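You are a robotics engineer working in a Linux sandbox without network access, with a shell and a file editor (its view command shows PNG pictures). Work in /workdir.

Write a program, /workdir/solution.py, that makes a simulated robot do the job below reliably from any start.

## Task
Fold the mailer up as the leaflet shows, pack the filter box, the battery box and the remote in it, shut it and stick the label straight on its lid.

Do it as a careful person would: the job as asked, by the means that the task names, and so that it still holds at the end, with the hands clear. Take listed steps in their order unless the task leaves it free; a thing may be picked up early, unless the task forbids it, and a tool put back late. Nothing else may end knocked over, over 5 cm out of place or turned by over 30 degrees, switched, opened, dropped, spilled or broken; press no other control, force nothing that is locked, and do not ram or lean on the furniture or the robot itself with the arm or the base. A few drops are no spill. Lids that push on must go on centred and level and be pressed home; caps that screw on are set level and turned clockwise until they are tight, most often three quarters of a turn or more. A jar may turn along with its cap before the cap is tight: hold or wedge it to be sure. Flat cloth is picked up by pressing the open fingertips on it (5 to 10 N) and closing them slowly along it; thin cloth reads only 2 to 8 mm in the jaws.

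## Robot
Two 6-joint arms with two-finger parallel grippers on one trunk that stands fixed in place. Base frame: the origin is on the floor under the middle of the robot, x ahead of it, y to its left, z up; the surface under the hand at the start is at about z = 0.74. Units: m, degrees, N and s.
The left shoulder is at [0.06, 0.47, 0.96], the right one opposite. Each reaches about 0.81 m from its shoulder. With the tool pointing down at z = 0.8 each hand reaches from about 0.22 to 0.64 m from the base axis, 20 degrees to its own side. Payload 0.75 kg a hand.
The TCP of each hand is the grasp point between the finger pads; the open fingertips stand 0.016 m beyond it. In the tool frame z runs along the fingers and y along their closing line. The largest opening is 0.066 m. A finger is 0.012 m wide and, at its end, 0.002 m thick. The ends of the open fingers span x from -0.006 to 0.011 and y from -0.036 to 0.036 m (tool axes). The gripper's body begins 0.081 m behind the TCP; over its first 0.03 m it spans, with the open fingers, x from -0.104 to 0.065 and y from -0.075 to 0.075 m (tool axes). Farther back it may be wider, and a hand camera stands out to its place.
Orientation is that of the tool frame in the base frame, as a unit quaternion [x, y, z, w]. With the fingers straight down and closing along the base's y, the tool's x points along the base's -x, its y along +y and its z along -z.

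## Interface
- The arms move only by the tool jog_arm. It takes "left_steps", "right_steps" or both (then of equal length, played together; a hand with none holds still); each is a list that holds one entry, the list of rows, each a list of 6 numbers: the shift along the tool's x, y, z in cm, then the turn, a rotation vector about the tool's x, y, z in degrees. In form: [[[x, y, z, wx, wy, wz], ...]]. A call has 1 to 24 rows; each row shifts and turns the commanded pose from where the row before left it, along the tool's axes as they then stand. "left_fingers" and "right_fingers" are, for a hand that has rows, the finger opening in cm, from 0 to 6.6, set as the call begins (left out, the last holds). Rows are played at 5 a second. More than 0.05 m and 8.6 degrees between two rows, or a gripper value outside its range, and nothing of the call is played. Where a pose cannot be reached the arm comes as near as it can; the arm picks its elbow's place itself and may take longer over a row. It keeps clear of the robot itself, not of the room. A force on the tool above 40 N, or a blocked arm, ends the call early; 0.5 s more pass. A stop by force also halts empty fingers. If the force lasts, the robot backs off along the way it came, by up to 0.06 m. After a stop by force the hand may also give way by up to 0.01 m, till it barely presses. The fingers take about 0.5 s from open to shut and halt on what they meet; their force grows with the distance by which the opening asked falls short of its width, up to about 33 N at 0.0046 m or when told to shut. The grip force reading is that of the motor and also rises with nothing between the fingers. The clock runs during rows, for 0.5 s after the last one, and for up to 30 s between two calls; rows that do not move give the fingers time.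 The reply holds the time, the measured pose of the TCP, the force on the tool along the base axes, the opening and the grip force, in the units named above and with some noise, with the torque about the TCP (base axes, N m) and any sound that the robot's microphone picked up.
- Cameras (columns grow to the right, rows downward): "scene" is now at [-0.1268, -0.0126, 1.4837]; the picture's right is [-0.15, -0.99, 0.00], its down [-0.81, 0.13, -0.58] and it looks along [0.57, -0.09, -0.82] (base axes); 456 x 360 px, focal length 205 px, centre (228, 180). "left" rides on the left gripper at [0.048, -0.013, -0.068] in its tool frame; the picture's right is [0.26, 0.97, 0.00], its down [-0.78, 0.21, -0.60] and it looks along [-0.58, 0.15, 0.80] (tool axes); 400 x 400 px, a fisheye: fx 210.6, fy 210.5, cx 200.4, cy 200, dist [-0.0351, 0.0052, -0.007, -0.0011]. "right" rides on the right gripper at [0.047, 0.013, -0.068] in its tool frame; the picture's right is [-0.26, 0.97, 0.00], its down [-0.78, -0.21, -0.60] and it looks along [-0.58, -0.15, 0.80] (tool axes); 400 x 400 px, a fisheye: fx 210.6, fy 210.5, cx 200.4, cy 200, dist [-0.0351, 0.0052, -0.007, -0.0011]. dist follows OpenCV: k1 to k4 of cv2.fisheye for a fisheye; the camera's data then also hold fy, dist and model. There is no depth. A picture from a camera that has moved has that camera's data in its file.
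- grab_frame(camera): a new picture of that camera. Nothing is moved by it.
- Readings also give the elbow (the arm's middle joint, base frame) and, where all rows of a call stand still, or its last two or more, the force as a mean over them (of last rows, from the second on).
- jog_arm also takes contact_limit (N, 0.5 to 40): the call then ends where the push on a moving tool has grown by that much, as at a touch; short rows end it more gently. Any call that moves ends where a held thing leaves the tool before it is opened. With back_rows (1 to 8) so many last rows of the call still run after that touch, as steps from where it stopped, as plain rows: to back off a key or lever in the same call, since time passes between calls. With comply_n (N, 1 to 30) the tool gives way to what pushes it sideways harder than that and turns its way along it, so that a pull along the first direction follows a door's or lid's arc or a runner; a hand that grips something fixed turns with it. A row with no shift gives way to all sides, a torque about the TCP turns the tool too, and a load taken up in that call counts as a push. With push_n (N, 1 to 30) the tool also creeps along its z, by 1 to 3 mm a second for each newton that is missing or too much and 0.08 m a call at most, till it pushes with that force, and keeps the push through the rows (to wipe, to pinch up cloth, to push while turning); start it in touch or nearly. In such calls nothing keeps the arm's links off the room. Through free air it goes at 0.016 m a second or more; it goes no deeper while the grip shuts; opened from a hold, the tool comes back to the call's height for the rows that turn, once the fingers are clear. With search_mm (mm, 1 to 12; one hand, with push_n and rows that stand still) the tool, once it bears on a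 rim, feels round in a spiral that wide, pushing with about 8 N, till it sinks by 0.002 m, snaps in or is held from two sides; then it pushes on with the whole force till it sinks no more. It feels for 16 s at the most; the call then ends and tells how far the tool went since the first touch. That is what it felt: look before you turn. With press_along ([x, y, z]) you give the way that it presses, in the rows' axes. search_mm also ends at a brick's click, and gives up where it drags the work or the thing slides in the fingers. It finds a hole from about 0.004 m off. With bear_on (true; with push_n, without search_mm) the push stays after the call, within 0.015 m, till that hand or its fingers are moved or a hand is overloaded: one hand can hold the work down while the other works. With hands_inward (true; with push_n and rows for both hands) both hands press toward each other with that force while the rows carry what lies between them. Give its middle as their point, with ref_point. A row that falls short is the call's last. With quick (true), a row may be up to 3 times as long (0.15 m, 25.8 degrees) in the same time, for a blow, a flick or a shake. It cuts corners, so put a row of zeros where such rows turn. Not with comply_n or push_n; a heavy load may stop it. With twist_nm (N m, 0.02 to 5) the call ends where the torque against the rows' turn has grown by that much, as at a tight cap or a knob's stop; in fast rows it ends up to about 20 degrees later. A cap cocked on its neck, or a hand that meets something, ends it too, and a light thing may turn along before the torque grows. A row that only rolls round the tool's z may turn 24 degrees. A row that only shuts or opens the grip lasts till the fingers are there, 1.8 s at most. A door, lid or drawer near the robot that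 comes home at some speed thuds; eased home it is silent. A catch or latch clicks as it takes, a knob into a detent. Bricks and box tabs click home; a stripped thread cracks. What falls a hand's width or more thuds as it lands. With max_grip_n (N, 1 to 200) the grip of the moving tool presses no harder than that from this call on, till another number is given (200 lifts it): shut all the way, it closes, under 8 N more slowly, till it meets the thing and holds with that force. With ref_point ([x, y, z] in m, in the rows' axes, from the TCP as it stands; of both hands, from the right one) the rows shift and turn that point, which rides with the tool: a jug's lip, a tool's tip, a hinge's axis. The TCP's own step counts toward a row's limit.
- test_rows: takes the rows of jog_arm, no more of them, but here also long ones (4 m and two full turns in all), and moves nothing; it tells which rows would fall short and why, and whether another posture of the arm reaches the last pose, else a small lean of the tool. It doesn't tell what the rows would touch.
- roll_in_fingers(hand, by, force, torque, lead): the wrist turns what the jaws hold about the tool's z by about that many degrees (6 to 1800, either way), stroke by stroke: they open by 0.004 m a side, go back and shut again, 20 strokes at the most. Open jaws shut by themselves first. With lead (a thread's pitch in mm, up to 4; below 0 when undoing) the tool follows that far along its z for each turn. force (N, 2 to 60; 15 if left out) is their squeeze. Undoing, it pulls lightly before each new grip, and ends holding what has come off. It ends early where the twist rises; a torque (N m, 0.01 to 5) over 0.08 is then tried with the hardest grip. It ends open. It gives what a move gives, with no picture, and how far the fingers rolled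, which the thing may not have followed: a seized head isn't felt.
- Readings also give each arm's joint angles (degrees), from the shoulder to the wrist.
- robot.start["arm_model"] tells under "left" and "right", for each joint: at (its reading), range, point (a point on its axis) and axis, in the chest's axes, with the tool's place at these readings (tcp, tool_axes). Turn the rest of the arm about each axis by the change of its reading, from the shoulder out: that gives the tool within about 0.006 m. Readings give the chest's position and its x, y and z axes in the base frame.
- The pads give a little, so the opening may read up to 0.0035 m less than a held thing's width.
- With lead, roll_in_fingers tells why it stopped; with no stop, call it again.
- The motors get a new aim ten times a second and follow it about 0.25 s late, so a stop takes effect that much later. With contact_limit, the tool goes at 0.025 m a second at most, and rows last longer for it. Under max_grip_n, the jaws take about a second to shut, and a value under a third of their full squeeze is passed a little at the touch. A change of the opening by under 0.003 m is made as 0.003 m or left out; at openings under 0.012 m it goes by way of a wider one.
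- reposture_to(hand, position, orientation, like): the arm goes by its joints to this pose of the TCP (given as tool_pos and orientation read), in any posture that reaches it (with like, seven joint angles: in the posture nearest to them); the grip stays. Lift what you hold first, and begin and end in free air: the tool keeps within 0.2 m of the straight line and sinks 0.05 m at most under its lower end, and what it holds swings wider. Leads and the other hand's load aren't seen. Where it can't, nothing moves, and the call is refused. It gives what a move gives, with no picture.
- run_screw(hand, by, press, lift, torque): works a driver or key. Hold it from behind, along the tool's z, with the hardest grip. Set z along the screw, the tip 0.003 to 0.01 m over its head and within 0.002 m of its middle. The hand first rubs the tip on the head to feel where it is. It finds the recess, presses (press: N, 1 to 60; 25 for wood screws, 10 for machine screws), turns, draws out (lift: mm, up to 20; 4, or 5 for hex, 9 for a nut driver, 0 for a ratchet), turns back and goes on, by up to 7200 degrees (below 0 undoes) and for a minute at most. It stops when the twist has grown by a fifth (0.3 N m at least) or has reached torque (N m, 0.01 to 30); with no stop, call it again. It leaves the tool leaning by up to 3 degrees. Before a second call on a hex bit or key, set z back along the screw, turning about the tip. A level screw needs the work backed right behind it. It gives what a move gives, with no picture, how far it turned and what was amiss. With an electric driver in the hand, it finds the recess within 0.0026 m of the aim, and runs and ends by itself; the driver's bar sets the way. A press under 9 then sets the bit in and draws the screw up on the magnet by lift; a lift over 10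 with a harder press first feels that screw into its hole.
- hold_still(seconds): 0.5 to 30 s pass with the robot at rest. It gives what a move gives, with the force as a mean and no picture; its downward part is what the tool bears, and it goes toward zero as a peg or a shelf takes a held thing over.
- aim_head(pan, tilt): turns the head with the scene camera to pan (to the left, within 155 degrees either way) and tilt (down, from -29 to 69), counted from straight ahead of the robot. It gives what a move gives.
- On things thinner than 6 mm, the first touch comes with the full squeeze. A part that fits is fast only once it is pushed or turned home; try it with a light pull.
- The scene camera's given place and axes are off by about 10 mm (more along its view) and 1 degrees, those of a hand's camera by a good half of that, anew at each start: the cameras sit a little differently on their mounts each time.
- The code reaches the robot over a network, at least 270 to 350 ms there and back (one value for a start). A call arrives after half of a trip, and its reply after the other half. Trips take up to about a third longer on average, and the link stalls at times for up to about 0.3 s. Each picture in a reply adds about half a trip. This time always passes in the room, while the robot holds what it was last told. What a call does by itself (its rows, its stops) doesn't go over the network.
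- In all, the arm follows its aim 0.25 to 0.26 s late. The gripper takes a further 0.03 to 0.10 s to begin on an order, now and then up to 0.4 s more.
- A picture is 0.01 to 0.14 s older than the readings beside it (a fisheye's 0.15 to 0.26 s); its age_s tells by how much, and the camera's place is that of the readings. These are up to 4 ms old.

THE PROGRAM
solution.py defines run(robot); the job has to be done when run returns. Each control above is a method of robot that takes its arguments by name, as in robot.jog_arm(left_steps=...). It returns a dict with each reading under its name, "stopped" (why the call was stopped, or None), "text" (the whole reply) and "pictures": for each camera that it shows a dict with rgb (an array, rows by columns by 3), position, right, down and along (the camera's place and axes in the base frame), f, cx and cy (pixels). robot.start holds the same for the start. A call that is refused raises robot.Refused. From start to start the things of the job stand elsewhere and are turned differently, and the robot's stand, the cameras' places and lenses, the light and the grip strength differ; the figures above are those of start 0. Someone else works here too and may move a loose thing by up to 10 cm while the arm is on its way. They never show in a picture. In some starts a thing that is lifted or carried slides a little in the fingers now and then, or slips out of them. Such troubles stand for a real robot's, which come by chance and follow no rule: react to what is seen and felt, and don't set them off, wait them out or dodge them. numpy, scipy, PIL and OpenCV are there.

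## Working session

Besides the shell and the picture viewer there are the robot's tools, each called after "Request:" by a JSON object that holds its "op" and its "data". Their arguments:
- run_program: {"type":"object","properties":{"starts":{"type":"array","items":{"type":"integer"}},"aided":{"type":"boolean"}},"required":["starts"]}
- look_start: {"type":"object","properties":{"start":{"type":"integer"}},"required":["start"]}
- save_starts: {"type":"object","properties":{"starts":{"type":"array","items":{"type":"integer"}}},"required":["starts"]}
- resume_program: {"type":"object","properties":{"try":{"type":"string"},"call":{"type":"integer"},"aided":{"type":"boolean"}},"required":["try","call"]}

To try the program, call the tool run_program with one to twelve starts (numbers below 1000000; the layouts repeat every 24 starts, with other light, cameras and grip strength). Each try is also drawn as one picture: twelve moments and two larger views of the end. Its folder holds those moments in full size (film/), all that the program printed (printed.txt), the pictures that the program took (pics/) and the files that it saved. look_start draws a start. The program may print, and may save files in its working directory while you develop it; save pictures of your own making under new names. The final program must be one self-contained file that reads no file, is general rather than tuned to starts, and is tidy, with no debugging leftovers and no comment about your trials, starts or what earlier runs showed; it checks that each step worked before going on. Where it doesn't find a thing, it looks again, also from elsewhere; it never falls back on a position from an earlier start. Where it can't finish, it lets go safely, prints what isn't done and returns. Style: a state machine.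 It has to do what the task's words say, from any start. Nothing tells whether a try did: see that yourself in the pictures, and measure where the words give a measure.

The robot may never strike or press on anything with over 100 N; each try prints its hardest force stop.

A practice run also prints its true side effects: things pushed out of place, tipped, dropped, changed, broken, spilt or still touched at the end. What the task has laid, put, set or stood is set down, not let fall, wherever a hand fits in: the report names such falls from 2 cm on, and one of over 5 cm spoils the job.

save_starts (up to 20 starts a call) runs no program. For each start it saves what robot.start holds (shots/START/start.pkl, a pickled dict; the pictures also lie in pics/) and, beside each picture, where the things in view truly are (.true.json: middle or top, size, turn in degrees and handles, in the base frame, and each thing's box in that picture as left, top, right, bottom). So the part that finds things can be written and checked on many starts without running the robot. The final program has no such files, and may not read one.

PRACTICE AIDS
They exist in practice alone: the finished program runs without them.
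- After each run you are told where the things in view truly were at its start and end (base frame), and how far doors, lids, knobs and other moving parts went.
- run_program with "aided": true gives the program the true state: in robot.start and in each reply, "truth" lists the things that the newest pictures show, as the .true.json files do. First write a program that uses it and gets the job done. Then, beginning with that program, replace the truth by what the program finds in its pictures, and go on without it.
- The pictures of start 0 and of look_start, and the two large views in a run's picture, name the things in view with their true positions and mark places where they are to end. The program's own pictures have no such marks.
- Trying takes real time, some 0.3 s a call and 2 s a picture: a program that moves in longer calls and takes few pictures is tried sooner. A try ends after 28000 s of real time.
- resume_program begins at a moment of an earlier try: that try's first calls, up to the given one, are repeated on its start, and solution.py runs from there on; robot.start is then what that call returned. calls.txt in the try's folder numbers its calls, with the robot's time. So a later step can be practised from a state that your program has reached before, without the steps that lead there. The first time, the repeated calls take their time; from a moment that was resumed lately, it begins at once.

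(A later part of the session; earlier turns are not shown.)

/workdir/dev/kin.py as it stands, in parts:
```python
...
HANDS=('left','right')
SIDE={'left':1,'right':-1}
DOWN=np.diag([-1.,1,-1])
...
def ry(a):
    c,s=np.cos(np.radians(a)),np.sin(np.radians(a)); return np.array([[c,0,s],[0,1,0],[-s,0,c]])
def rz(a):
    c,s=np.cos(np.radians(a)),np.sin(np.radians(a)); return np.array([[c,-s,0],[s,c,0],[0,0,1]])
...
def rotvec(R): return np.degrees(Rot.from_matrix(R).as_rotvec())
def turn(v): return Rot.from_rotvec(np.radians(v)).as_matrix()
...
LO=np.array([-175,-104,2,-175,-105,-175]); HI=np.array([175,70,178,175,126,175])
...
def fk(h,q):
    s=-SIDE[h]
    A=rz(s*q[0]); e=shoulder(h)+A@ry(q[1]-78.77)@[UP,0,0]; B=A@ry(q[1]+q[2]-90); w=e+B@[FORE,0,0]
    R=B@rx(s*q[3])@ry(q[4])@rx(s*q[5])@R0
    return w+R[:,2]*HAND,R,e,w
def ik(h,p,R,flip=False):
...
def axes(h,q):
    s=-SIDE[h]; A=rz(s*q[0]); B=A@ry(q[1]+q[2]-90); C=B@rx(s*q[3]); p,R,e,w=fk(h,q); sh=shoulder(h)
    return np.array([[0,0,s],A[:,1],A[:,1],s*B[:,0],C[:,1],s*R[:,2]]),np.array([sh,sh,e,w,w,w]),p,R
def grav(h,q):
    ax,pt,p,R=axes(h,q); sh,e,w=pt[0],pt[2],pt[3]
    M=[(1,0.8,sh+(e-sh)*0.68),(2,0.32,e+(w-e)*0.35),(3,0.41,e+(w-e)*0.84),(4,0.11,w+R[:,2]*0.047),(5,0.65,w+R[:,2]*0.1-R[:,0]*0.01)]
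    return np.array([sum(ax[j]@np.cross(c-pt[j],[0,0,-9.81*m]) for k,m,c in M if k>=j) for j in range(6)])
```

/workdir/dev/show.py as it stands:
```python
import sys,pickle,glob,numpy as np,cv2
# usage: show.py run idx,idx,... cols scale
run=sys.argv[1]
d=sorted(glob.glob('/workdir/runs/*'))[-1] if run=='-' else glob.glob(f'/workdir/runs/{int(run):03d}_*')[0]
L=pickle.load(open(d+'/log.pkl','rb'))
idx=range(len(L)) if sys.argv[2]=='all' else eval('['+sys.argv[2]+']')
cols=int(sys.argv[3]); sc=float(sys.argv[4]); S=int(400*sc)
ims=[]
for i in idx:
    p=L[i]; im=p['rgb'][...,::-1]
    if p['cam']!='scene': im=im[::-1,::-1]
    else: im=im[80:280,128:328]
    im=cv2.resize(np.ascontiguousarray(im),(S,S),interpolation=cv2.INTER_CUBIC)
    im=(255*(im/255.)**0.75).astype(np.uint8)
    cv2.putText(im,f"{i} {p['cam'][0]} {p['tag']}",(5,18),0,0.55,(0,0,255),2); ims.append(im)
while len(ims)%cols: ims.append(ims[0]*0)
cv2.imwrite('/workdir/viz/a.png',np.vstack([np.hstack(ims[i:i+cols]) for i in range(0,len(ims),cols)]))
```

View /workdir/viz/a.png

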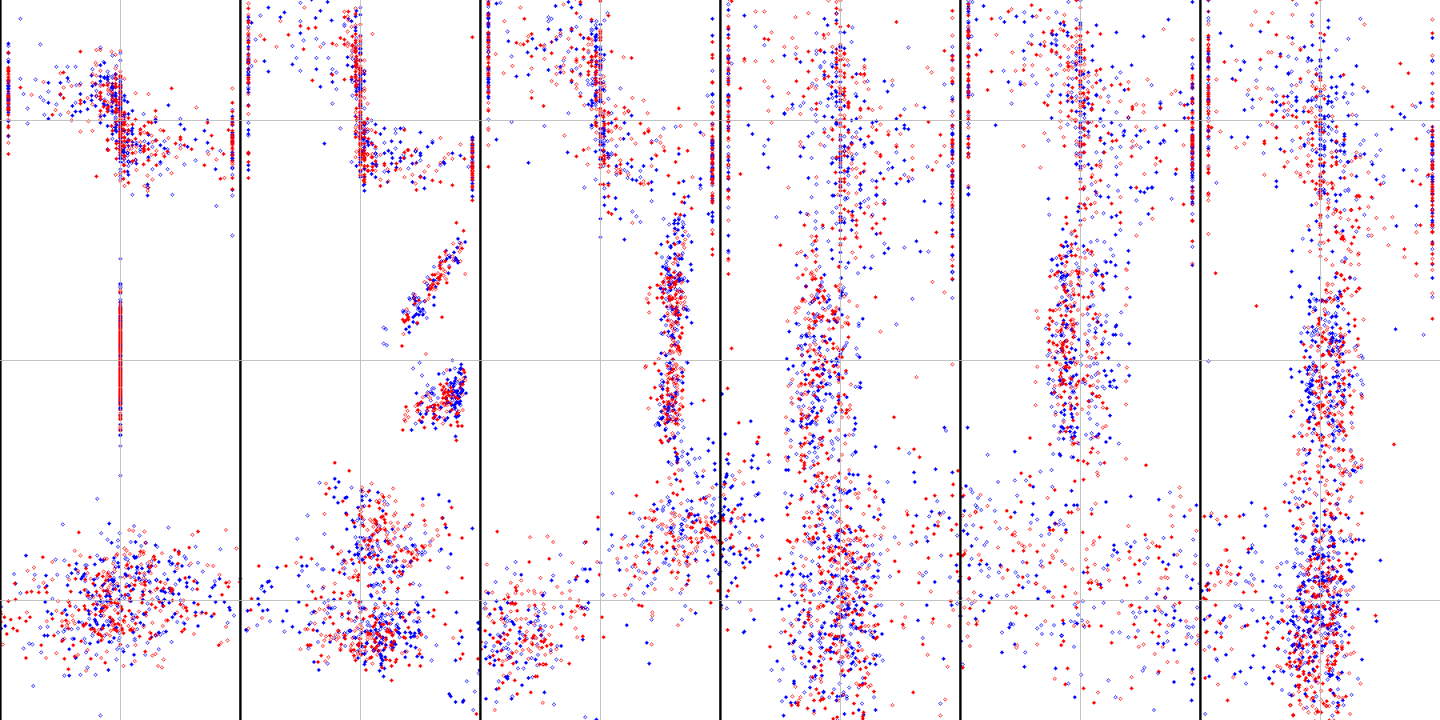

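```bash
cd /workdir/dev; cat > fric4.py <<'EOF'
from kin import *
import pickle,cv2,glob
from scipy.optimize import least_squares
np.set_printoptions(precision=2)
for ci,f in enumerate(sorted(glob.glob('/workdir/runs/007_*/moves.pkl'))):
  MV=pickle.load(open(f,'rb'))
  for h in HANDS:
    q=np.array([np.delete(s[h+'_joint angles'],2) for _,s in MV])
    QC=np.array([ik(h,*x) for pa,_ in MV for x in pa[h]]); end=np.cumsum([len(pa[h]) for pa,_ in MV])-1
    G=np.array([grav(h,x) for x in QC]); J=[];Y=[];B=[]
    p0=np.array([0.33,0.25*SIDE[h],1.0])
    for x,(pa,s) in zip(q,MV):
        ax,pt,p,R=axes(h,x); J.append(np.r_[np.cross(ax,p-pt).T*1000*np.pi/180,ax.T])
        Y.append(np.r_[(s[h+'_tool_pos']-pa[h][-1][0])*1000,rotvec(Rot.from_quat(s[h+'_orientation']).as_matrix()@pa[h][-1][1].T)])
        b=np.eye(6); b[:3,3:]=np.cross(np.eye(3),p-p0).T*17.45; B.append(b)
    J=np.array(J);Y=np.array(Y);B=np.array(B)
    print('fk check',np.std([fk(h,x)[0]-s[h+'_tool_pos'] for x,(_,s) in zip(q,MV)],0)*1000)
    def res(x):
        w=x[:6]+x[6:12]*abs(G); m=QC+x[12:18]*G; lo=m-w; hi=m+w; c=QC[0].copy(); out=np.empty_like(QC)
        for i in range(len(QC)): c=np.minimum(np.maximum(c,lo[i]),hi[i]); out[i]=c
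        e=np.einsum('nij,nj->ni',J,(out-QC)[end])+B@x[18:]-Y
        return np.r_[e[1:].ravel(),x[6:18]*3]
    x0=np.r_[.15,.3,.2,.2,.2,.2,0,.1,.1,0,0,0,np.zeros(12)]
    r=least_squares(res,x0,loss='soft_l1'); e=r.fun[:-12].reshape(-1,6); print(h,'w',r.x[:6],r.x[6:12],'sag',r.x[12:18],'T0',r.x[18:],'\n   res',e.std(0))
    if ci==0 and h=='left':
        for i in range(20,40): print(len(MV[i+1][0][h]),e[i],MV[i+1][1][h+'_wrist_force'],MV[i+1][1][h+'_wrist_torque'],(q[i+1]-q[i]).round(1))
EOF
python3 fric4.py
```

```text
fk check [0.26 0.26 0.29]
left w [0.14 0.37 0.31 0.12 0.21 0.17] [ 0.    0.1   0.05  0.08  0.04 -0.01] sag [0.   0.18 0.11 0.51 0.43 0.  ] T0 [ 0.08  0.08 -0.11  0.16 -0.07 -0.19] 
   res [0.74 0.66 1.14 0.18 0.24 0.18]
3 [-0.08  0.98  0.51 -0.26 -0.01 -0.38] [-13.1, 9.3, -4.7] [-0.1, -0.4, 0.13] [-0.5  0.  -0.7  0.5  0.6 -2.1]
3 [ 0.12 -0.66 -0.08 -0.01 -0.23  0.1 ] [-18.9, 13.6, -1.6] [0.04, -0.24, -0.01] [-1.8  1.5 -5.9  1.7  0.3  0.1]
5 [-0.57 -0.17 -0.49  0.06 -0.15  0.08] [-17.5, 11.4, -2.0] [-0.03, -0.32, 0.06] [ 0.   0.1 -0.2  0.   0.   0.1]
1 [-0.13 -0.38 -1.43  0.19 -0.22 -0.03] [-15.1, 9.9, -0.3] [0.09, -0.16, 0.02] [-0.2  0.1 -0.1  0.3  0.   0. ]
3 [-0.52 -0.15 -0.72 -0.04 -0.19  0.13] [19.6, -12.9, -1.3] [0.28, 0.24, -0.25] [-1.2 -2.   7.6  2.8 -5.2  0.6]
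4 [-1.04 -0.1  -0.69 -0.13  0.07 -0.29] [19.8, -13.1, -1.7] [0.26, 0.28, -0.2] [-0.7 -1.5  5.2  2.5 -4.5 -2.5]
24 [ 0.39  0.12 -0.15  0.12 -0.08  0.1 ] [10.2, -7.7, -5.4] [-0.25, -0.38, 0.04] [ -0.6 -18.9  34.2 -19.4  -2.1  97.3]
1 [ 0.6  -0.09 -0.24  0.12 -0.08  0.1 ] [8.2, -7.0, -4.2] [-0.21, -0.35, -0.02] [ 0.  -0.1  0.1  0.   0.   0. ]
4 [ 0.91  0.12 -0.08  0.07 -0.13  0.18] [-0.4, -0.7, -7.0] [-0.25, -0.42, 0.06] [-0.2  0.   0.   0.   0.5  0. ]
4 [ 0.26  0.57 -0.73  0.05 -0.21  0.11] [12.3, -7.9, -1.3] [0.26, 0.35, -0.17] [-0.7 -2.3  2.5  0.4 -1.2  0.5]
1 [-0.21  0.64 -0.87 -0.11  0.03  0.12] [11.7, -7.6, -2.4] [0.22, 0.36, -0.09] [-1.3 -0.7  2.5  1.3 -2.4 -2. ]
4 [ 0.74  0.3  -0.14  0.11 -0.09 -0.26] [-11.9, 5.0, -0.6] [-0.23, -0.4, 0.16] [-1.   0.  -1.6  0.4  2.4 -1.1]
2 [ 0.64 -0.68 -0.02  0.44 -0.29 -0.13] [-12.4, 9.7, 0.1] [-0.26, -0.29, 0.08] [ 4.6  5.1 -8.3 -7.1  6.9  6.6]
13 [-0.44  0.64 -1.93  0.12 -0.08 -0.37] [-25.1, 16.2, -0.2] [-0.01, -0.43, 0.19] [ -0.2  35.3 -56.7  32.6  19.2 -15.1]
5 [-0.74  0.73 -2.13  0.12 -0.08 -0.37] [-20.0, 13.1, -0.1] [-0.04, -0.35, 0.2] [-0.1  0.  -0.1  0.   0.   0. ]
2 [-0.11  0.54 -1.19  0.06 -0.38  0.06] [-8.7, 5.9, 1.6] [0.13, 0.03, -0.01] [ 0.   1.  -1.8  0.8  1.6  0. ]
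4 [-0.41  0.81 -1.21  0.07 -0.13  0.02] [-25.4, 15.6, -0.1] [-0.1, -0.35, 0.19] [-0.2  0.5 -0.8  0.2  0.3  0.5]
5 [-0.27  0.13 -0.81  0.26 -0.15 -0.01] [16.4, -9.4, -0.7] [-0.02, 0.19, -0.12] [ 0.5 -0.2  2.2 -0.1 -0.3  0.4]
1 [-0.57  0.76 -1.12  0.31  0.15 -0.04] [23.4, -15.3, -3.4] [0.01, 0.38, -0.18] [-0.9 -2.7  7.2 -1.7 -3.2 -0.1]
3 [ 0.09 -0.68  1.92  0.19  0.06  0.01] [-18.4, 11.9, -2.1] [-0.14, -0.36, 0.23] [-0.5  0.1 -2.6 -0.1  1.8  0.4]
fk check [0.25 0.24 0.28]
right w [0.21 0.35 0.07 0.12 0.21 0.17] [ 0.    0.11  0.1   0.23 -0.1  -0.  ] sag [-0.    0.15  0.09  0.32  0.03  0.03] T0 [-0.3   0.83 -2.19 -0.5   0.09  0.17] 
   res [0.95 0.64 1.41 0.19 0.22 0.19]
fk check [0.26 0.25 0.31]
left w [0.12 0.43 0.31 0.13 0.24 0.17] [-0.    0.1   0.05  0.07 -0.19 -0.01] sag [-0.    0.17  0.11  0.59  0.04  0.02] T0 [-0.03  0.19 -1.    0.14  0.07  0.02] 
   res [0.82 0.71 1.1  0.17 0.18 0.19]
fk check [0.25 0.24 0.3 ]
right w [0.17 0.46 0.29 0.2  0.14 0.22] [-0.    0.1   0.02 -0.08  0.03  0.  ] sag [ 0.    0.18  0.05  0.64  0.56 -0.02] T0 [ 0.42 -0.62 -1.71 -0.22  0.12 -0.2 ] 
   res [0.9  0.88 0.96 0.19 0.22 0.17]
```

```bash
cd /workdir
cat > dev/bot.py <<'EOF'
from kin import *
import pickle,time
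W0=np.array([.16,.4,.28,.14,.2,.18]); W1=np.array([0,.1,.05,0,0,0]); SAG=np.array([0,.17,.09,.5,.3,0])
TIP=0.016
class Bot:
    def __init__(s,robot,off):
        s.r=robot; s.last=robot.start; s.off=off
        s.log=[]; s.moves=[]; s.truth={t['name']:t for t in robot.start.get('truth',[])}; s.cmd={}; s.dir={}; s.aim={}
        for h in HANDS:
            p=np.array([0.33,0.25*SIDE[h],1.0])
            s.last=robot.reposture_to(hand=h,position=list(p),orientation=[0,1,0,0]); s.cmd[h]=(p,DOWN); s.aim[h]=s.pose(h); s.dir[h]=np.zeros(6)
        s.setframe()
    def setframe(s):
        T=s.truth; s.o=np.array(T['mailer']['centre'][:2]+[0.7415]); s.Rm=rz(T['mailer']['yaw']+90)
    def W(s,p,R,tip=(0,0,TIP)):
        R=s.Rm@R; return (s.o+s.Rm@np.array(p)/1000-R@tip,R)
    def read(s,h): return np.array(s.last[h+'_tool_pos']),Rot.from_quat(s.last[h+'_orientation']).as_matrix()
    def q(s,h):
        q=np.delete(s.last[h+'_joint angles'],2); ax,pt,p,R=axes(h,q); J=np.radians(np.cross(ax,p-pt).T)
        return q+np.linalg.pinv(J)@(s.read(h)[0]-p)
    def pose(s,h): return fk(h,s.q(h)+s.off[h])[:2]
    def line(s,a,b,step=0.03,ang=6,n=None):
        rv=rotvec(a[1].T@b[1]); d=np.asarray(b[0])-a[0]
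        n=n or int(max(np.linalg.norm(d)/step,np.linalg.norm(rv)/ang))+1
        return [(a[0]+d*i/n,a[1]@turn(rv*i/n)) for i in range(1,n+1)]
    def play(s,paths,fingers={},quiet=True,**kw):
        n=max(len(p) for p in paths.values()); C={}
        for h,p in paths.items():
            p=list(p)+[p[-1]]*(n-len(p)); q0=s.q(h); C[h]=[]
            for i,x in enumerate(p):
                q=ik(h,*x)
                if q is None: raise Exception(f'unreachable {h} {x[0]}')
                q2=ik(h,*x,flip=True)
                if np.abs(q2-q0).sum()<np.abs(q-q0).sum(): q=q2
                if (q<LO).any() or (q>HI).any(): raise Exception(f'limit {h} {q}')
                q=q-s.off[h]; g=grav(h,q); d=q-q0
                s.dir[h]=np.clip(s.dir[h]+d/0.03,-1,1); ff=s.dir[h]*(W0+W1*abs(g))-SAG*g
                if i==0: C[h].append(fk(h,q0+ff)[:2])
                C[h].append(fk(h,q+ff)[:2]); q0=q
            s.aim[h]=p[-1]
        for k in range(0,n+1,24):
            a=dict(kw)
            for h,p in C.items():
                rows=[]; c=s.cmd[h]
                for x in p[k:k+24]:
                    rows.append([float(v) for v in [*(c[1].T@(x[0]-c[0])*100),*rotvec(c[1].T@x[1])]]); c=x
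                s.cmd[h]=c; a[h+'_steps']=[rows]
                if fingers.get(h) is not None: a[h+'_fingers']=fingers[h]
            r=s.last=s.r.jog_arm(**a)
            extra=[l for l in r['text'].split('\n') if not l.startswith(('clock','left_','right_','chest','head','left joints','right joints'))]
            if extra: print('   !',extra)
            if r['stopped'] or 'out of reach' in r['text']:
                for h in paths: s.cmd[h]=s.read(h)
                raise Exception('stopped')
        if not quiet:
            for h in paths: s.report(h)
        return r
    def report(s,h):
        pm,Rm=s.pose(h); p,R=s.aim[h]; r=s.last
        print(f"t{r['clock']} {h[0]} tip",(s.Rm.T@(pm+Rm[:,2]*TIP-s.o)*1000).round(1),'err',(s.Rm.T@(pm-p)*1000).round(1),'q',s.q(h).round(0),'F',r[h+'_wrist_force'],'gap',r[h+'_finger_gap'])
    def via(s,h,poses,step):
        path=[]; a=s.aim[h]
        for x in poses: path+=s.line(a,x,step); a=x
        return path
    def go(s,h,*poses,f=None,step=0.025,**kw): return s.play({h:s.via(h,poses,step)},{h:f},**kw)
    def both(s,l,r,f=None,step=0.025,**kw):
        P={h:[] for h in HANDS}; a=[s.aim[h] for h in HANDS]
        for x in zip(l,r):
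            n=max(len(s.line(a[i],x[i],step)) for i in (0,1))
            for i in (0,1): P[HANDS[i]]+=s.line(a[i],x[i],n=n)
            a=x
        return s.play(P,{h:f for h in HANDS},**kw)
    def snap(s,c,tag=''):
        r=s.r.grab_frame(camera=c); pic=dict(r['pictures'][c]); pic['cam']=c; pic['tag']=tag
        pic['state']={k:v for k,v in s.last.items() if k not in('pictures','truth','text','arm_model')}
        pic['truth']={t['name']:t for t in r.get('truth',[])}; s.truth.update(pic['truth'])
        s.log.append(pic); return pic
    def look(s,tag,cams=('scene','left','right')):
        T={}
        for c in cams: T.update(s.snap(c,tag)['truth'])
        m=T.get('mailer',{}); 
        print(len(s.log)-len(cams),tag,m.get('centre'),m.get('yaw'),m.get('tilt'),' '.join(f"{''.join(w[0] for w in n.split()[1:])}={t['now']:.0f}" for n,t in sorted(T.items()) if 'now' in t and abs(t['now'])>0.5))
    def save(s): pickle.dump(s.log,open('log.pkl','wb'))
OFF5={'left':np.array([-0.33,0.15,-0.1,0.95,-2.87,1.45]),'right':np.array([1.39,0.28,-0.1,-4.76,0.69,-0.12])}
def tool(az,tilt,roll=0):
    """points toward azimuth az, tilt from straight down; roll 0: camera underneath, closing line level"""
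    return rz(az)@ry(-tilt)@DOWN@rz(roll)
EOF
cat > solution.py <<'EOF'
import sys; sys.path.insert(0,'/workdir/dev')
from bot import *
def run(robot):
    b=Bot(robot,OFF5); W=b.W
    try:
        L=tool(-80,40); R=tool(0,0,0)
        b.both([W([25,60,60],L)],[W([-125,-50,60],R)],f=0,quiet=False)
        for z in (10,5,2,-1,-4,-7):
            b.both([W([25,60,z],L)],[W([-125,-50,max(z,-4)],R)],step=0.008,quiet=False)
        b.look('down')
        b.go('right',W([-125,-50,-1.5],R),quiet=False)
        b.go('right',W([-116,-50,-1.5],R),step=0.003,quiet=False); b.look('push')
        b.go('right',W([-115,-50,5],R),W([-113,-50,15],R),step=0.003,quiet=False); b.look('lift')
        b.go('right',W([-95,-50,35],R),W([-58,-50,45],R),step=0.006,quiet=False); b.look('90')
        b.go('right',W([-110,-50,45],R),step=0.01); b.look('rel')
        robot.hold_still(seconds=10); b.look('wait',['scene'])
        b.go('right',W([-58,-50,45],R),W([-25,-50,45],R),step=0.006); b.look('120')
        b.go('right',W([-110,-50,45],R),step=0.01); b.look('rel')
        b.go('right',W([-25,-50,45],R),W([-10,-50,28],R),step=0.006); b.look('150')
        b.go('right',W([-25,-50,45],R),W([-110,-50,45],R),step=0.01); b.look('rel')
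    finally: b.save()
EOF
```

```text
(no output)
```

Request:
{"op": "run_program", "data": {"starts": [5], "aided": true}}

```text
start 5: the program crashed; ended at 14 s after 7 calls; force stops 0; side effects: spares mailer is still touched; picture: runs/008_start5/film.png
truly, at the start (base frame, m): mailer middle [0.349, -0.001, 0.742], turned -90.0 degrees; filter box middle [0.467, 0.324, 0.756], turned -74.0 degrees; mailer inside top [0.353, -0.001, 0.743], turned -90.0 degrees; battery box middle [0.544, 0.345, 0.757], turned -68.0 degrees; remote middle [0.393, 0.303, 0.757], turned -81.0 degrees; label middle [0.306, -0.354, 0.815], turned -90.0 degrees; mailer right outer wall middle [0.348, -0.121, 0.742], turned to -0.0 degrees (shut 90.0, open 0.0); mailer back wall middle [0.432, -0.001, 0.741], turned to 0.0 degrees (shut 90.0, open 0.0); mailer right back ear middle [0.43, -0.109, 0.741], turned to 0.0 degrees (shut 90.0, open 0.0); mailer front wall middle [0.266, 0.0, 0.742], turned to -0.0 degrees (shut 90.0, open 0.0); mailer right front ear middle [0.267, -0.108, 0.742], turned to -0.0 degrees (shut 90.0, open 0.0); mailer right wall top middle [0.348, -0.156, 0.742], turned to -0.0 degrees (shut 90.0, open 0.0); mailer right inner wall middle [0.348, -0.19, 0.742], turned to -0.0 degrees (shut 90.0, open 0.0); mailer left inner wall middle [0.349, 0.188, 0.741], turned to -0.0 degrees (shut 90.0, open 0.0); mailer left wall top middle [0.349, 0.154, 0.742], turned to -0.0 degrees (shut 90.0, open 0.0); mailer lid middle [0.513, -0.002, 0.741], turned to -0.0 degrees (shut 90.0, open 0.0)
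truly, at the end (base frame, m): mailer middle [0.352, -0.003, 0.741], turned -90.0 degrees; filter box middle [0.468, 0.322, 0.756], turned -74.0 degrees; mailer inside top [0.356, -0.003, 0.743], turned -90.0 degrees; battery box middle [0.545, 0.344, 0.757], turned -67.0 degrees; remote middle [0.394, 0.301, 0.757], turned -80.0 degrees; label middle [0.306, -0.354, 0.815], turned -90.0 degrees; mailer left outer wall middle [0.352, 0.117, 0.742], turned to 0.0 degrees (shut 90.0, open 0.0); mailer front wall middle [0.27, -0.004, 0.742], turned to 0.0 degrees (shut 90.0, open 0.0); mailer right front ear middle [0.271, -0.111, 0.742], turned to 0.0 degrees (shut 90.0, open 0.0); mailer left back ear middle [0.434, 0.105, 0.742], turned to 0.0 degrees (shut 90.0, open 0.0); mailer left wall top middle [0.352, 0.152, 0.742], turned to -0.0 degrees (shut 90.0, open 0.0); mailer back wall middle [0.435, -0.003, 0.741], turned to 0.0 degrees (shut 90.0, open 0.0); mailer left front ear middle [0.27, 0.104, 0.742], turned to 0.0 degrees (shut 90.0, open 0.0); mailer left inner wall middle [0.352, 0.186, 0.742], turned to -0.0 degrees (shut 90.0, open 0.0); mailer right outer wall middle [0.353, -0.123, 0.742], turned to 0.0 degrees (shut 90.0, open 0.0); mailer left lid wing middle [0.516, 0.097, 0.742], turned to 0.0 degrees (shut 90.0, open 0.0)
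truly, parts that move: mailer right outer wall turns from 90 (shut) to 0 (open) degrees: -0 at the start, -0 to -0 on the way, 0 at the end; mailer back wall turns from 90 (shut) to 0 (open) degrees: 0 at the start, 0 to 0 on the way, 0 at the end; mailer right back ear turns from 90 (shut) to 0 (open) degrees: 0 at the start, 0 to 0 on the way, 0 at the end; mailer front wall turns from 90 (shut) to 0 (open) degrees: -0 at the start, -0 to -0 on the way, 0 at the end; mailer right front ear turns from 90 (shut) to 0 (open) degrees: -0 at the start, -0 to -0 on the way, 0 at the end; mailer right wall top turns from 90 (shut) to 0 (open) degrees: -0 at the start, -0 to -0 on the way, -0 at the end; mailer right inner wall turns from 90 (shut) to 0 (open) degrees: -0 at the start, -0 to -0 on the way, -0 at the end; mailer left inner wall turns from 90 (shut) to 0 (open) degrees: -0 at the start, -0 to -0 on the way, -0 at the end
t7.7 l tip [24.5 62.  58.2] err [-0.5  1.9 -1.8] q [  44.   30.  109.   71.   26. -102.] F [-10.5, 8.3, 4.7] gap 0.0
t7.7 r tip [-124.7  -51.5   59.2] err [ 0.4 -1.4 -0.8] q [67. 30. 95.  5. 55. 68.] F [-3.6, -11.5, 2.9] gap 0.0
t10.2 l tip [23.3 60.2  9. ] err [-1.7  0.1 -0.9] q [  44.   37.  109.   87.   25. -119.] F [-7.7, 8.6, 7.2] gap 0.0
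t10.2 r tip [-125.7  -51.     8.2] err [-0.7 -1.  -1.8] q [67. 36. 96.  5. 47. 68.] F [1.0, 1.6, 5.2] gap 0.0
t11.5 l tip [24.7 59.4  7.5] err [-0.4 -0.6  2.4] q [  44.   37.  108.   89.   26. -121.] F [-10.2, 9.6, 12.4] gap 0.0
t11.5 r tip [-125.3  -49.4    5.7] err [-0.3  0.5  0.7] q [67. 37. 95.  5. 47. 68.] F [-4.4, -12.7, 8.2] gap 0.0
t12.8 l tip [26.1 58.6  7.1] err [ 1.  -1.3  5. ] q [  44.   38.  108.   89.   25. -121.] F [-9.6, 11.2, 13.9] gap 0.0
t12.8 r tip [-125.1  -49.     5.4] err [-0.1  0.9  3.4] q [67. 37. 95.  5. 47. 68.] F [-0.6, 1.2, 9.5] gap 0.0
   ! ["right hand out of reach, approached as far as the arm can: row 2 (row 2: the arm would meet the robot's body; short by 0.003 m and 0.0 degrees)"]
Traceback (most recent call last):
  File "solution.py", line 9, in run
    b.both([W([25,60,z],L)],[W([-125,-50,max(z,-4)],R)],step=0.008,quiet=False)
    ~~~~~~^^^^^^^^^^^^^^^^^^^^^^^^^^^^^^^^^^^^^^^^^^^^^^^^^^^^^^^^^^^^^^^^^^^^^
  File "/workdir/dev/bot.py", line 72, in both
    return s.play(P,{h:f for h in HANDS},**kw)
           ~~~~~~^^^^^^^^^^^^^^^^^^^^^^^^^^^^^
  File "/workdir/dev/bot.py", line 54, in play
    raise Exception('stopped')
Exception: stopped
```

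```bash
cd /workdir; python3 -c "
import cv2
im=cv2.imread('runs/008_start5/film.png'); cv2.imwrite('viz/a.png',im[400:])"; ls runs/008_start5/film; python3 -c "
import cv2,glob
print(cv2.imread(sorted(glob.glob('/workdir/runs/008_start5/film/*'))[-1]).shape)"
```

```text
00_0s.png
01_0s.png
02_8s.png
03_8s.png
04_8s.png
05_8s.png
06_13s.png
07_13s.png
08_13s.png
09_13s.png
10_14s.png
11_14s.png
(400, 640, 3)
```

View /workdir/viz/a.png

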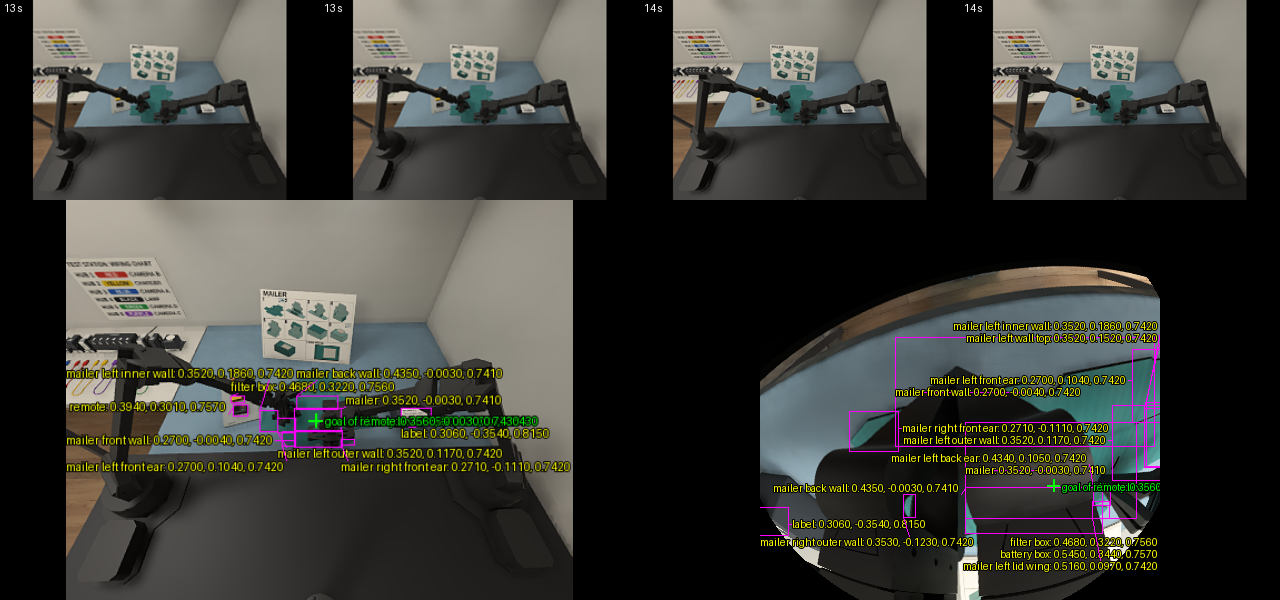

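```bash
cd /workdir; cat >> dev/bot.py <<'EOF'
OFF11={'left':np.array([0.16,-0.14,0,-0.31,-2.85,0.58]),'right':np.array([-0.86,-0.35,0.01,3.05,-0.04,-0.52])}
OFF2={'left':np.array([1.27,0.34,-0.31,-3.87,-2.06,0.25]),'right':np.array([0.67,0.07,0.06,-1.4,-1.29,-0.9])}
EOF
cat > solution.py <<'EOF'
import sys; sys.path.insert(0,'/workdir/dev')
from bot import *
def run(robot):
    b=Bot(robot,OFF2); W=b.W
    try:
        b.go('left',(np.array([0.36,0.06,0.95]),tool(-90,62)),f=6.6)
        for tilt,dz in ((0,-0.03),(40,0),(75,0.03)):
            rolls=[-165,-135,-90,-45,0,45,90,135,165]
            for r in rolls[::-1 if tilt==40 else 1]:
                b.go('right',(np.array([0.33,-0.10,0.97+dz]),tool(54,tilt,r)),f=6.6); b.snap('left')
        b.go('left',(np.array([0.33,0.25,1.0]),DOWN))
        P=np.array([0.56,-0.12,0.74])
        b.go('right',(P+[0,0,0.15],tool(35,20,0)),f=0)
        for tilt,roll,f in [(10,0,0),(30,0,0),(45,0,0),(10,90,0),(30,90,0),(50,90,0),(10,170,0),(30,170,0),(45,170,0),(30,90,6.6),(50,90,6.6),(60,90,6.6),(65,90,6.6),(70,90,6.6),(50,-90,6.6)]:
            R=tool(35,tilt,roll); y=np.sign(-R[2,1])*f/200; t=R@[0,y,TIP]
            b.go('right',(P+[0,0,0.05]-t,R),f=f); b.go('right',(P+[0,0,0.02]-t,R)); b.go('right',(P+[0,0,-0.005]-t,R),step=0.003)
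            p,Rm=b.pose('right'); print(tilt,roll,f,'tip z',((p+Rm@[0,y,TIP]-P)*1000).round(1),'down in tool',-Rm[2].round(2))
            b.go('right',(P+[0,0,0.05]-t,R))
    finally: b.save()
EOF
```

```text
(no output)
```

Request:
{"op": "run_program", "data": {"starts": [2], "aided": true}}

```text
start 2: the program crashed; ended at 9 s after 3 calls; force stops 0; side effects: none; picture: runs/009_start2/film.png
truly, at the start (base frame, m): mailer middle [0.347, 0.01, 0.741], turned -69.0 degrees; filter box middle [0.444, 0.343, 0.756], turned 108.0 degrees; mailer inside top [0.351, 0.011, 0.743], turned -69.0 degrees; battery box middle [0.368, 0.319, 0.756], turned 115.0 degrees; remote middle [0.518, 0.367, 0.756], turned 102.0 degrees; label middle [0.389, -0.322, 0.815], turned -76.0 degrees; order board middle [0.449, 0.345, 0.744], turned 108.0 degrees; mailer left lid wing middle [0.465, 0.162, 0.741], turned to 0.0 degrees (shut 90.0, open 0.0); mailer left back ear middle [0.385, 0.139, 0.741], turned to 0.0 degrees (shut 90.0, open 0.0); mailer front wall middle [0.27, -0.02, 0.741], turned to 0.0 degrees (shut 90.0, open 0.0); mailer left inner wall middle [0.28, 0.186, 0.741], turned to -0.0 degrees (shut 90.0, open 0.0); mailer left front ear middle [0.233, 0.081, 0.741], turned to -0.0 degrees (shut 90.0, open 0.0); mailer left wall top middle [0.292, 0.154, 0.741], turned to -0.0 degrees (shut 90.0, open 0.0); mailer right front ear middle [0.309, -0.12, 0.741], turned to -0.0 degrees (shut 90.0, open 0.0); mailer left outer wall middle [0.304, 0.122, 0.741], turned to -0.0 degrees (shut 90.0, open 0.0); mailer right outer wall middle [0.39, -0.102, 0.741], turned to -0.0 degrees (shut 90.0, open 0.0)
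truly, at the end (base frame, m): mailer middle [0.347, 0.01, 0.741], turned -69.0 degrees; filter box middle [0.444, 0.343, 0.756], turned 108.0 degrees; mailer inside top [0.351, 0.011, 0.743], turned -69.0 degrees; battery box middle [0.368, 0.319, 0.756], turned 115.0 degrees; remote middle [0.518, 0.367, 0.756], turned 102.0 degrees; label middle [0.389, -0.322, 0.815], turned -76.0 degrees; mailer back wall middle [0.425, 0.039, 0.741], turned to -0.0 degrees (shut 90.0, open 0.0); mailer left outer wall middle [0.304, 0.122, 0.741], turned to -0.0 degrees (shut 90.0, open 0.0); mailer left back ear middle [0.385, 0.139, 0.741], turned to 0.0 degrees (shut 90.0, open 0.0); mailer front wall middle [0.27, -0.02, 0.741], turned to 0.0 degrees (shut 90.0, open 0.0); mailer left wall top middle [0.292, 0.154, 0.741], turned to -0.0 degrees (shut 90.0, open 0.0); mailer left front ear middle [0.233, 0.081, 0.741], turned to -0.0 degrees (shut 90.0, open 0.0); label feeder middle [0.436, -0.311, 0.777], turned -76.0 degrees; mailer left inner wall middle [0.28, 0.186, 0.741], turned to -0.0 degrees (shut 90.0, open 0.0); mailer lid middle [0.501, 0.068, 0.741], turned to -0.0 degrees (shut 90.0, open 0.0); mailer left lid wing middle [0.465, 0.162, 0.741], turned to 0.0 degrees (shut 90.0, open 0.0)
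truly, parts that move: mailer left lid wing turns from 90 (shut) to 0 (open) degrees: 0 at the start, 0 to 0 on the way, 0 at the end; mailer left back ear turns from 90 (shut) to 0 (open) degrees: 0 at the start, 0 to 0 on the way, 0 at the end; mailer front wall turns from 90 (shut) to 0 (open) degrees: 0 at the start, 0 to 0 on the way, 0 at the end; mailer left inner wall turns from 90 (shut) to 0 (open) degrees: -0 at the start, -0 to -0 on the way, -0 at the end; mailer left front ear turns from 90 (shut) to 0 (open) degrees: -0 at the start, -0 to -0 on the way, -0 at the end; mailer left wall top turns from 90 (shut) to 0 (open) degrees: -0 at the start, -0 to -0 on the way, -0 at the end; mailer right front ear turns from 90 (shut) to 0 (open) degrees: -0 at the start, -0 to -0 on the way, -0 at the end; mailer left outer wall turns from 90 (shut) to 0 (open) degrees: -0 at the start, -0 to -0 on the way, -0 at the end
Traceback (most recent call last):
  File "solution.py", line 10, in run
    b.go('right',(np.array([0.33,-0.10,0.97+dz]),tool(54,tilt,r)),f=6.6); b.snap('left')
    ~~~~^^^^^^^^^^^^^^^^^^^^^^^^^^^^^^^^^^^^^^^^^^^^^^^^^^^^^^^^^^^^^^^^
  File "/workdir/dev/bot.py", line 65, in go
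    def go(s,h,*poses,f=None,step=0.025,**kw): return s.play({h:s.via(h,poses,step)},{h:f},**kw)
                                                      ~~~~~~^^^^^^^^^^^^^^^^^^^^^^^^^^^^^^^^^^^^
  File "/workdir/dev/bot.py", line 35, in play
    if (q<LO).any() or (q>HI).any(): raise Exception(f'limit {h} {q}')
                                     ^^^^^^^^^^^^^^^^^^^^^^^^^^^^^^^^^
Exception: limit right [ 52.427  19.198  85.819   0.054  75.23  175.542]
```

```bash
cd /workdir; python3 dev/show.py - "0,2,3,4,6,11,20,22" 4 1.15
```

```text
Traceback (most recent call last):
  File "/workdir/dev/show.py", line 10, in <module>
    p=L[i]; im=p['rgb'][...,::-1]
      ~^^^
IndexError: list index out of range
```

View /workdir/viz/a.png

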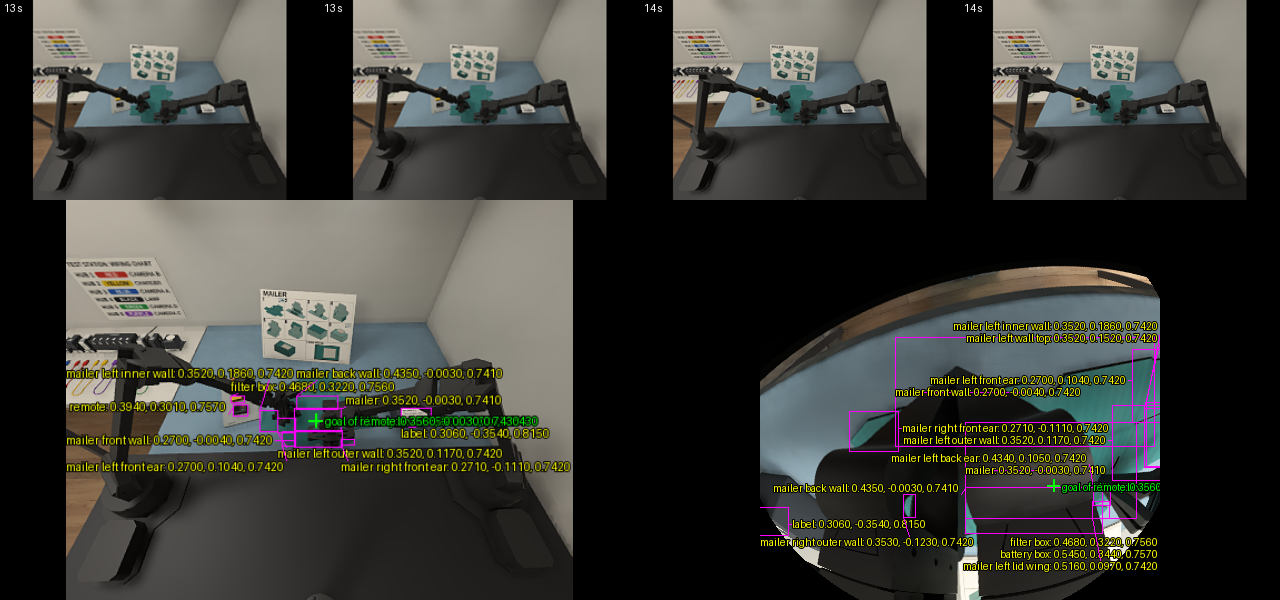

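```bash
cd /workdir; cat > dev/dry.py <<'EOF'
import sys,pickle,json,runpy,os; sys.path.insert(0,'/workdir/dev')
from kin import *
class Fake:
    Refused=RuntimeError
    def __init__(s,st):
        s.start=pickle.load(open(f'/workdir/shots/{st}/start.pkl','rb')); T={}
        for c in ['scene','left','right']:
            for t in json.load(open(f'/workdir/shots/{st}/pics/000_{c}.true.json'))['things']: T[t['name']]=t
        s.start['truth']=list(T.values()); s.d=dict(s.start); s.d['text']='clock'; s.P={}
    def put(s,h,p,R):
        s.P[h]=(p,R); q0=np.delete(s.d[h+'_joint angles'],2); Q=[ik(h,p,R,f) for f in (0,1)]
        q=min(Q,key=lambda q:np.abs(q-q0).sum())
        s.d[h+'_tool_pos']=list(p); s.d[h+'_orientation']=list(Rot.from_matrix(R).as_quat()); s.d[h+'_joint angles']=list(np.insert(q,2,0))
    def reposture_to(s,hand,position,orientation,like=None): s.put(hand,np.array(position),Rot.from_quat(orientation).as_matrix()); return dict(s.d)
    def jog_arm(s,**k):
        for h in HANDS:
            for r in k.get(h+'_steps',[[]])[0]:
                assert np.linalg.norm(r[:3])<5 and np.linalg.norm(r[3:])<8.6,r
                p,R=s.P[h]; s.put(h,p+R@r[:3]/100,R@turn(r[3:]))
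            if h+'_fingers' in k: s.d[h+'_finger_gap']=k[h+'_fingers']/100
        return dict(s.d)
    def grab_frame(s,camera): return s.start
    def hold_still(s,**k): return dict(s.d)
    aim_head=hold_still
os.chdir('/tmp'); o=sys.stdout; sys.stdout=open('/tmp/dry.txt','w')
try: runpy.run_path('/workdir/solution.py')['run'](Fake(int(sys.argv[1]))); print('dry ok',file=o)
except Exception as e:
    import traceback; print([f'{os.path.basename(f.filename)}:{f.lineno}' for f in traceback.extract_tb(e.__traceback__)],repr(e),file=o)
EOF
python3 - <<'EOF'
s=open('/workdir/dev/bot.py').read()
s=s.replace("    def via(s,h,poses,step):","""    def swing(s,h,b,f=None,**kw):
        a=s.aim[h]; qa=s.q(h)+s.off[h]; qb=ik(h,*b)
        if qb is None: raise Exception(f'unreachable {b[0]}')
        n=2
        while True:
            path=[(a[0]+(b[0]-a[0])*t,fk(h,qa+(qb-qa)*t)[1]) for t in np.linspace(0,1,n)]
            if all(len(s.line(u,v))==1 for u,v in zip(path,path[1:])): break
            n+=1
        return s.play({h:path[1:]},{h:f},**kw)
    def via(s,h,poses,step):""").replace("ang=6","ang=5")
open('/workdir/dev/bot.py','w').write(s)
s=open('/workdir/solution.py').read()
s=s.replace("b.go('right',(np.array([0.33,-0.10","b.swing('right',(np.array([0.33,-0.10").replace("b.go('right',(P+[0,0,0.15]","b.swing('right',(P+[0,0,0.15]").replace("b.go('right',(P+[0,0,0.05]-t,R),f=f)","b.swing('right',(P+[0,0,0.07]-t,R),f=f)").replace("[0.56,-0.12,0.74]","[0.29,-0.23,0.74]").replace("tool(35","tool(80")
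open('/workdir/solution.py','w').write(s)
EOF
python3 dev/dry.py 2
```

```text
['dry.py:26', 'solution.py:10', 'bot.py:69', 'bot.py:35'] Exception('limit right [ 52.873  -1.556 136.149 175.349  29.799  14.062]')
```

```bash
cd /workdir; python3 - <<'EOF'
s=open('/workdir/dev/bot.py').read()
s=s.replace("""        n=2
        while True:
            path=[(a[0]+(b[0]-a[0])*t,fk(h,qa+(qb-qa)*t)[1]) for t in np.linspace(0,1,n)]""","""        qf=ik(h,*b,flip=True)
        if abs(qb[3])>125 or abs(qb[5])>175: qb=qf
        def at(t):
            q=qa+(qb-qa)*t
            for _ in range(4):
                ax,pt,p,R=axes(h,q); q[:3]+=np.degrees(np.linalg.solve(np.cross(ax,p-pt)[:3].T,a[0]+(b[0]-a[0])*t-p))
            return fk(h,q)[:2]
        n=int(np.abs(qb-qa).max()/8)+2
        while True:
            path=[at(t) for t in np.linspace(0,1,n)]""").replace("n+=1","n+=2")
open('/workdir/dev/bot.py','w').write(s)
EOF
sed -i 's/(75,0.03)/(55,0.03)/; s/(40,0)/(30,0)/; s/tilt==40/tilt==30/; s/\[0.29,-0.23,0.74\]/[0.27,-0.21,0.74]/' solution.py; python3 dev/dry.py 2
```

```text
['dry.py:26', 'solution.py:16', 'bot.py:81', 'bot.py:35'] Exception('limit right [  30.877   27.69   148.164  127.511   42.378 -175.348]')
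```

```bash
cd /workdir; sed -i 's/\[0.27,-0.21,0.74\]/[0.37,0.0,0.743]/; s/tool(80/tool(56.6/g' solution.py; python3 dev/dry.py 2
```

```text
['dry.py:26', 'solution.py:16', 'bot.py:81', 'bot.py:49', 'dry.py:18'] AssertionError([0.2496391347192853, 4.65816641796395, 2.614831052257196, -2.9948042459190334, 0.22070890071933658, 0.030217656293856848])
```

```bash
cd /workdir; sed -i 's/def line(s,a,b,step=0.03/def line(s,a,b,step=0.02/; s/step=0.025/step=0.02/g' dev/bot.py; python3 dev/dry.py 2
```

```text
dry ok
```

Request:
{"op": "run_program", "data": {"starts": [2], "aided": true}}

```text
start 2: the program ran to its end; ended at 257 s after 122 calls; force stops 0; side effects: none; picture: runs/010_start2/film.png
truly, at the start (base frame, m): mailer middle [0.347, 0.01, 0.741], turned -69.0 degrees; filter box middle [0.444, 0.343, 0.756], turned 108.0 degrees; mailer inside top [0.351, 0.011, 0.743], turned -69.0 degrees; battery box middle [0.368, 0.319, 0.756], turned 115.0 degrees; remote middle [0.518, 0.367, 0.756], turned 102.0 degrees; label middle [0.389, -0.322, 0.815], turned -76.0 degrees; order board middle [0.449, 0.345, 0.744], turned 108.0 degrees; mailer left lid wing middle [0.465, 0.162, 0.741], turned to 0.0 degrees (shut 90.0, open 0.0); mailer left back ear middle [0.385, 0.139, 0.741], turned to 0.0 degrees (shut 90.0, open 0.0); mailer front wall middle [0.27, -0.02, 0.741], turned to 0.0 degrees (shut 90.0, open 0.0); mailer left inner wall middle [0.28, 0.186, 0.741], turned to -0.0 degrees (shut 90.0, open 0.0); mailer left front ear middle [0.233, 0.081, 0.741], turned to -0.0 degrees (shut 90.0, open 0.0); mailer left wall top middle [0.292, 0.154, 0.741], turned to -0.0 degrees (shut 90.0, open 0.0); mailer right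 front ear middle [0.309, -0.12, 0.741], turned to -0.0 degrees (shut 90.0, open 0.0); mailer left outer wall middle [0.304, 0.122, 0.741], turned to -0.0 degrees (shut 90.0, open 0.0); mailer right outer wall middle [0.39, -0.102, 0.741], turned to -0.0 degrees (shut 90.0, open 0.0)
truly, at the end (base frame, m): mailer middle [0.371, 0.054, 0.742], turned -68.0 degrees; filter box middle [0.444, 0.343, 0.756], turned 108.0 degrees; mailer inside top [0.375, 0.056, 0.743], turned -68.0 degrees; battery box middle [0.368, 0.319, 0.756], turned 115.0 degrees; remote middle [0.518, 0.367, 0.756], turned 102.0 degrees; label middle [0.389, -0.322, 0.815], turned -76.0 degrees; mailer right outer wall middle [0.417, -0.057, 0.742], turned to 0.0 degrees (shut 90.0, open 0.0); mailer front wall middle [0.295, 0.023, 0.742], turned to 0.0 degrees (shut 90.0, open 0.0); mailer right front ear middle [0.337, -0.076, 0.742], turned to 0.0 degrees (shut 90.0, open 0.0); mailer back wall middle [0.448, 0.086, 0.742], turned to -0.0 degrees (shut 90.0, open 0.0); mailer right wall top middle [0.43, -0.089, 0.742], turned to -0.0 degrees (shut 90.0, open 0.0); mailer right back ear middle [0.487, -0.014, 0.742], turned to 0.0 degrees (shut 90.0, open 0.0); mailer right inner wall middle [0.443, -0.12, 0.742], turned to -0.0 degrees (shut 90.0, open 0.0); mailer left outer wall middle [0.326, 0.165, 0.742], turned to 0.0 degrees (shut 90.0, open 0.0); mailer left front ear middle [0.255, 0.123, 0.742], turned to 0.0 degrees (shut 90.0, open 0.0); mailer left back ear middle [0.406, 0.185, 0.742], turned to 0.0 degrees (shut 90.0, open 0.0)
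truly, parts that move: mailer left lid wing turns from 90 (shut) to 0 (open) degrees: 0 at the start, 0 to 0 on the way, 0 at the end; mailer left back ear turns from 90 (shut) to 0 (open) degrees: 0 at the start, 0 to 0 on the way, 0 at the end; mailer front wall turns from 90 (shut) to 0 (open) degrees: 0 at the start, 0 to 0 on the way, 0 at the end; mailer left inner wall turns from 90 (shut) to 0 (open) degrees: -0 at the start, -0 to -0 on the way, -0 at the end; mailer left front ear turns from 90 (shut) to 0 (open) degrees: -0 at the start, -0 to -0 on the way, 0 at the end; mailer left wall top turns from 90 (shut) to 0 (open) degrees: -0 at the start, -0 to -0 on the way, -0 at the end; mailer right front ear turns from 90 (shut) to 0 (open) degrees: -0 at the start, -0 to -0 on the way, 0 at the end; mailer left outer wall turns from 90 (shut) to 0 (open) degrees: -0 at the start, -0 to -0 on the way, 0 at the end
10 0 0 tip z [ 0.9 -0.   1.9] down in tool [0.17 0.   0.98]
30 0 0 tip z [2.3 4.7 4.7] down in tool [ 0.52 -0.    0.86]
45 0 0 tip z [3.8 4.8 6.8] down in tool [0.73 0.   0.69]
10 90 0 tip z [ 0.5 -0.8  0.2] down in tool [-0.   -0.17  0.98]
30 90 0 tip z [0.7 1.9 0.7] down in tool [-0.   -0.51  0.86]
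50 90 0 tip z [0.7 0.6 1.3] down in tool [ 0.   -0.77  0.64]
10 170 0 tip z [ 0.5 -0.3  0.2] down in tool [-0.17 -0.03  0.99]
30 170 0 tip z [1.8 1.6 1.7] down in tool [-0.5  -0.09  0.86]
45 170 0 tip z [2.7 2.1 2.2] down in tool [-0.71 -0.13  0.7 ]
30 90 6.6 tip z [ 1.2 -0.3  1.1] down in tool [ 0.   -0.5   0.86]
50 90 6.6 tip z [2.7 0.3 1.6] down in tool [ 0.   -0.77  0.63]
60 90 6.6 tip z [0.8 0.4 1.8] down in tool [ 0.   -0.87  0.49]
65 90 6.6 tip z [1.2 1.6 2.2] down in tool [ 0.   -0.91  0.41]
70 90 6.6 tip z [ 3.   4.1 12.2] down in tool [ 0.   -0.95  0.31]
50 -90 6.6 tip z [2.  0.9 1.9] down in tool [-0.01  0.77  0.64]
```

```bash
cd /workdir; python3 dev/show.py - "0,2,3,4,6,11,20,22" 4 1.15
```

```text
(no output)
```

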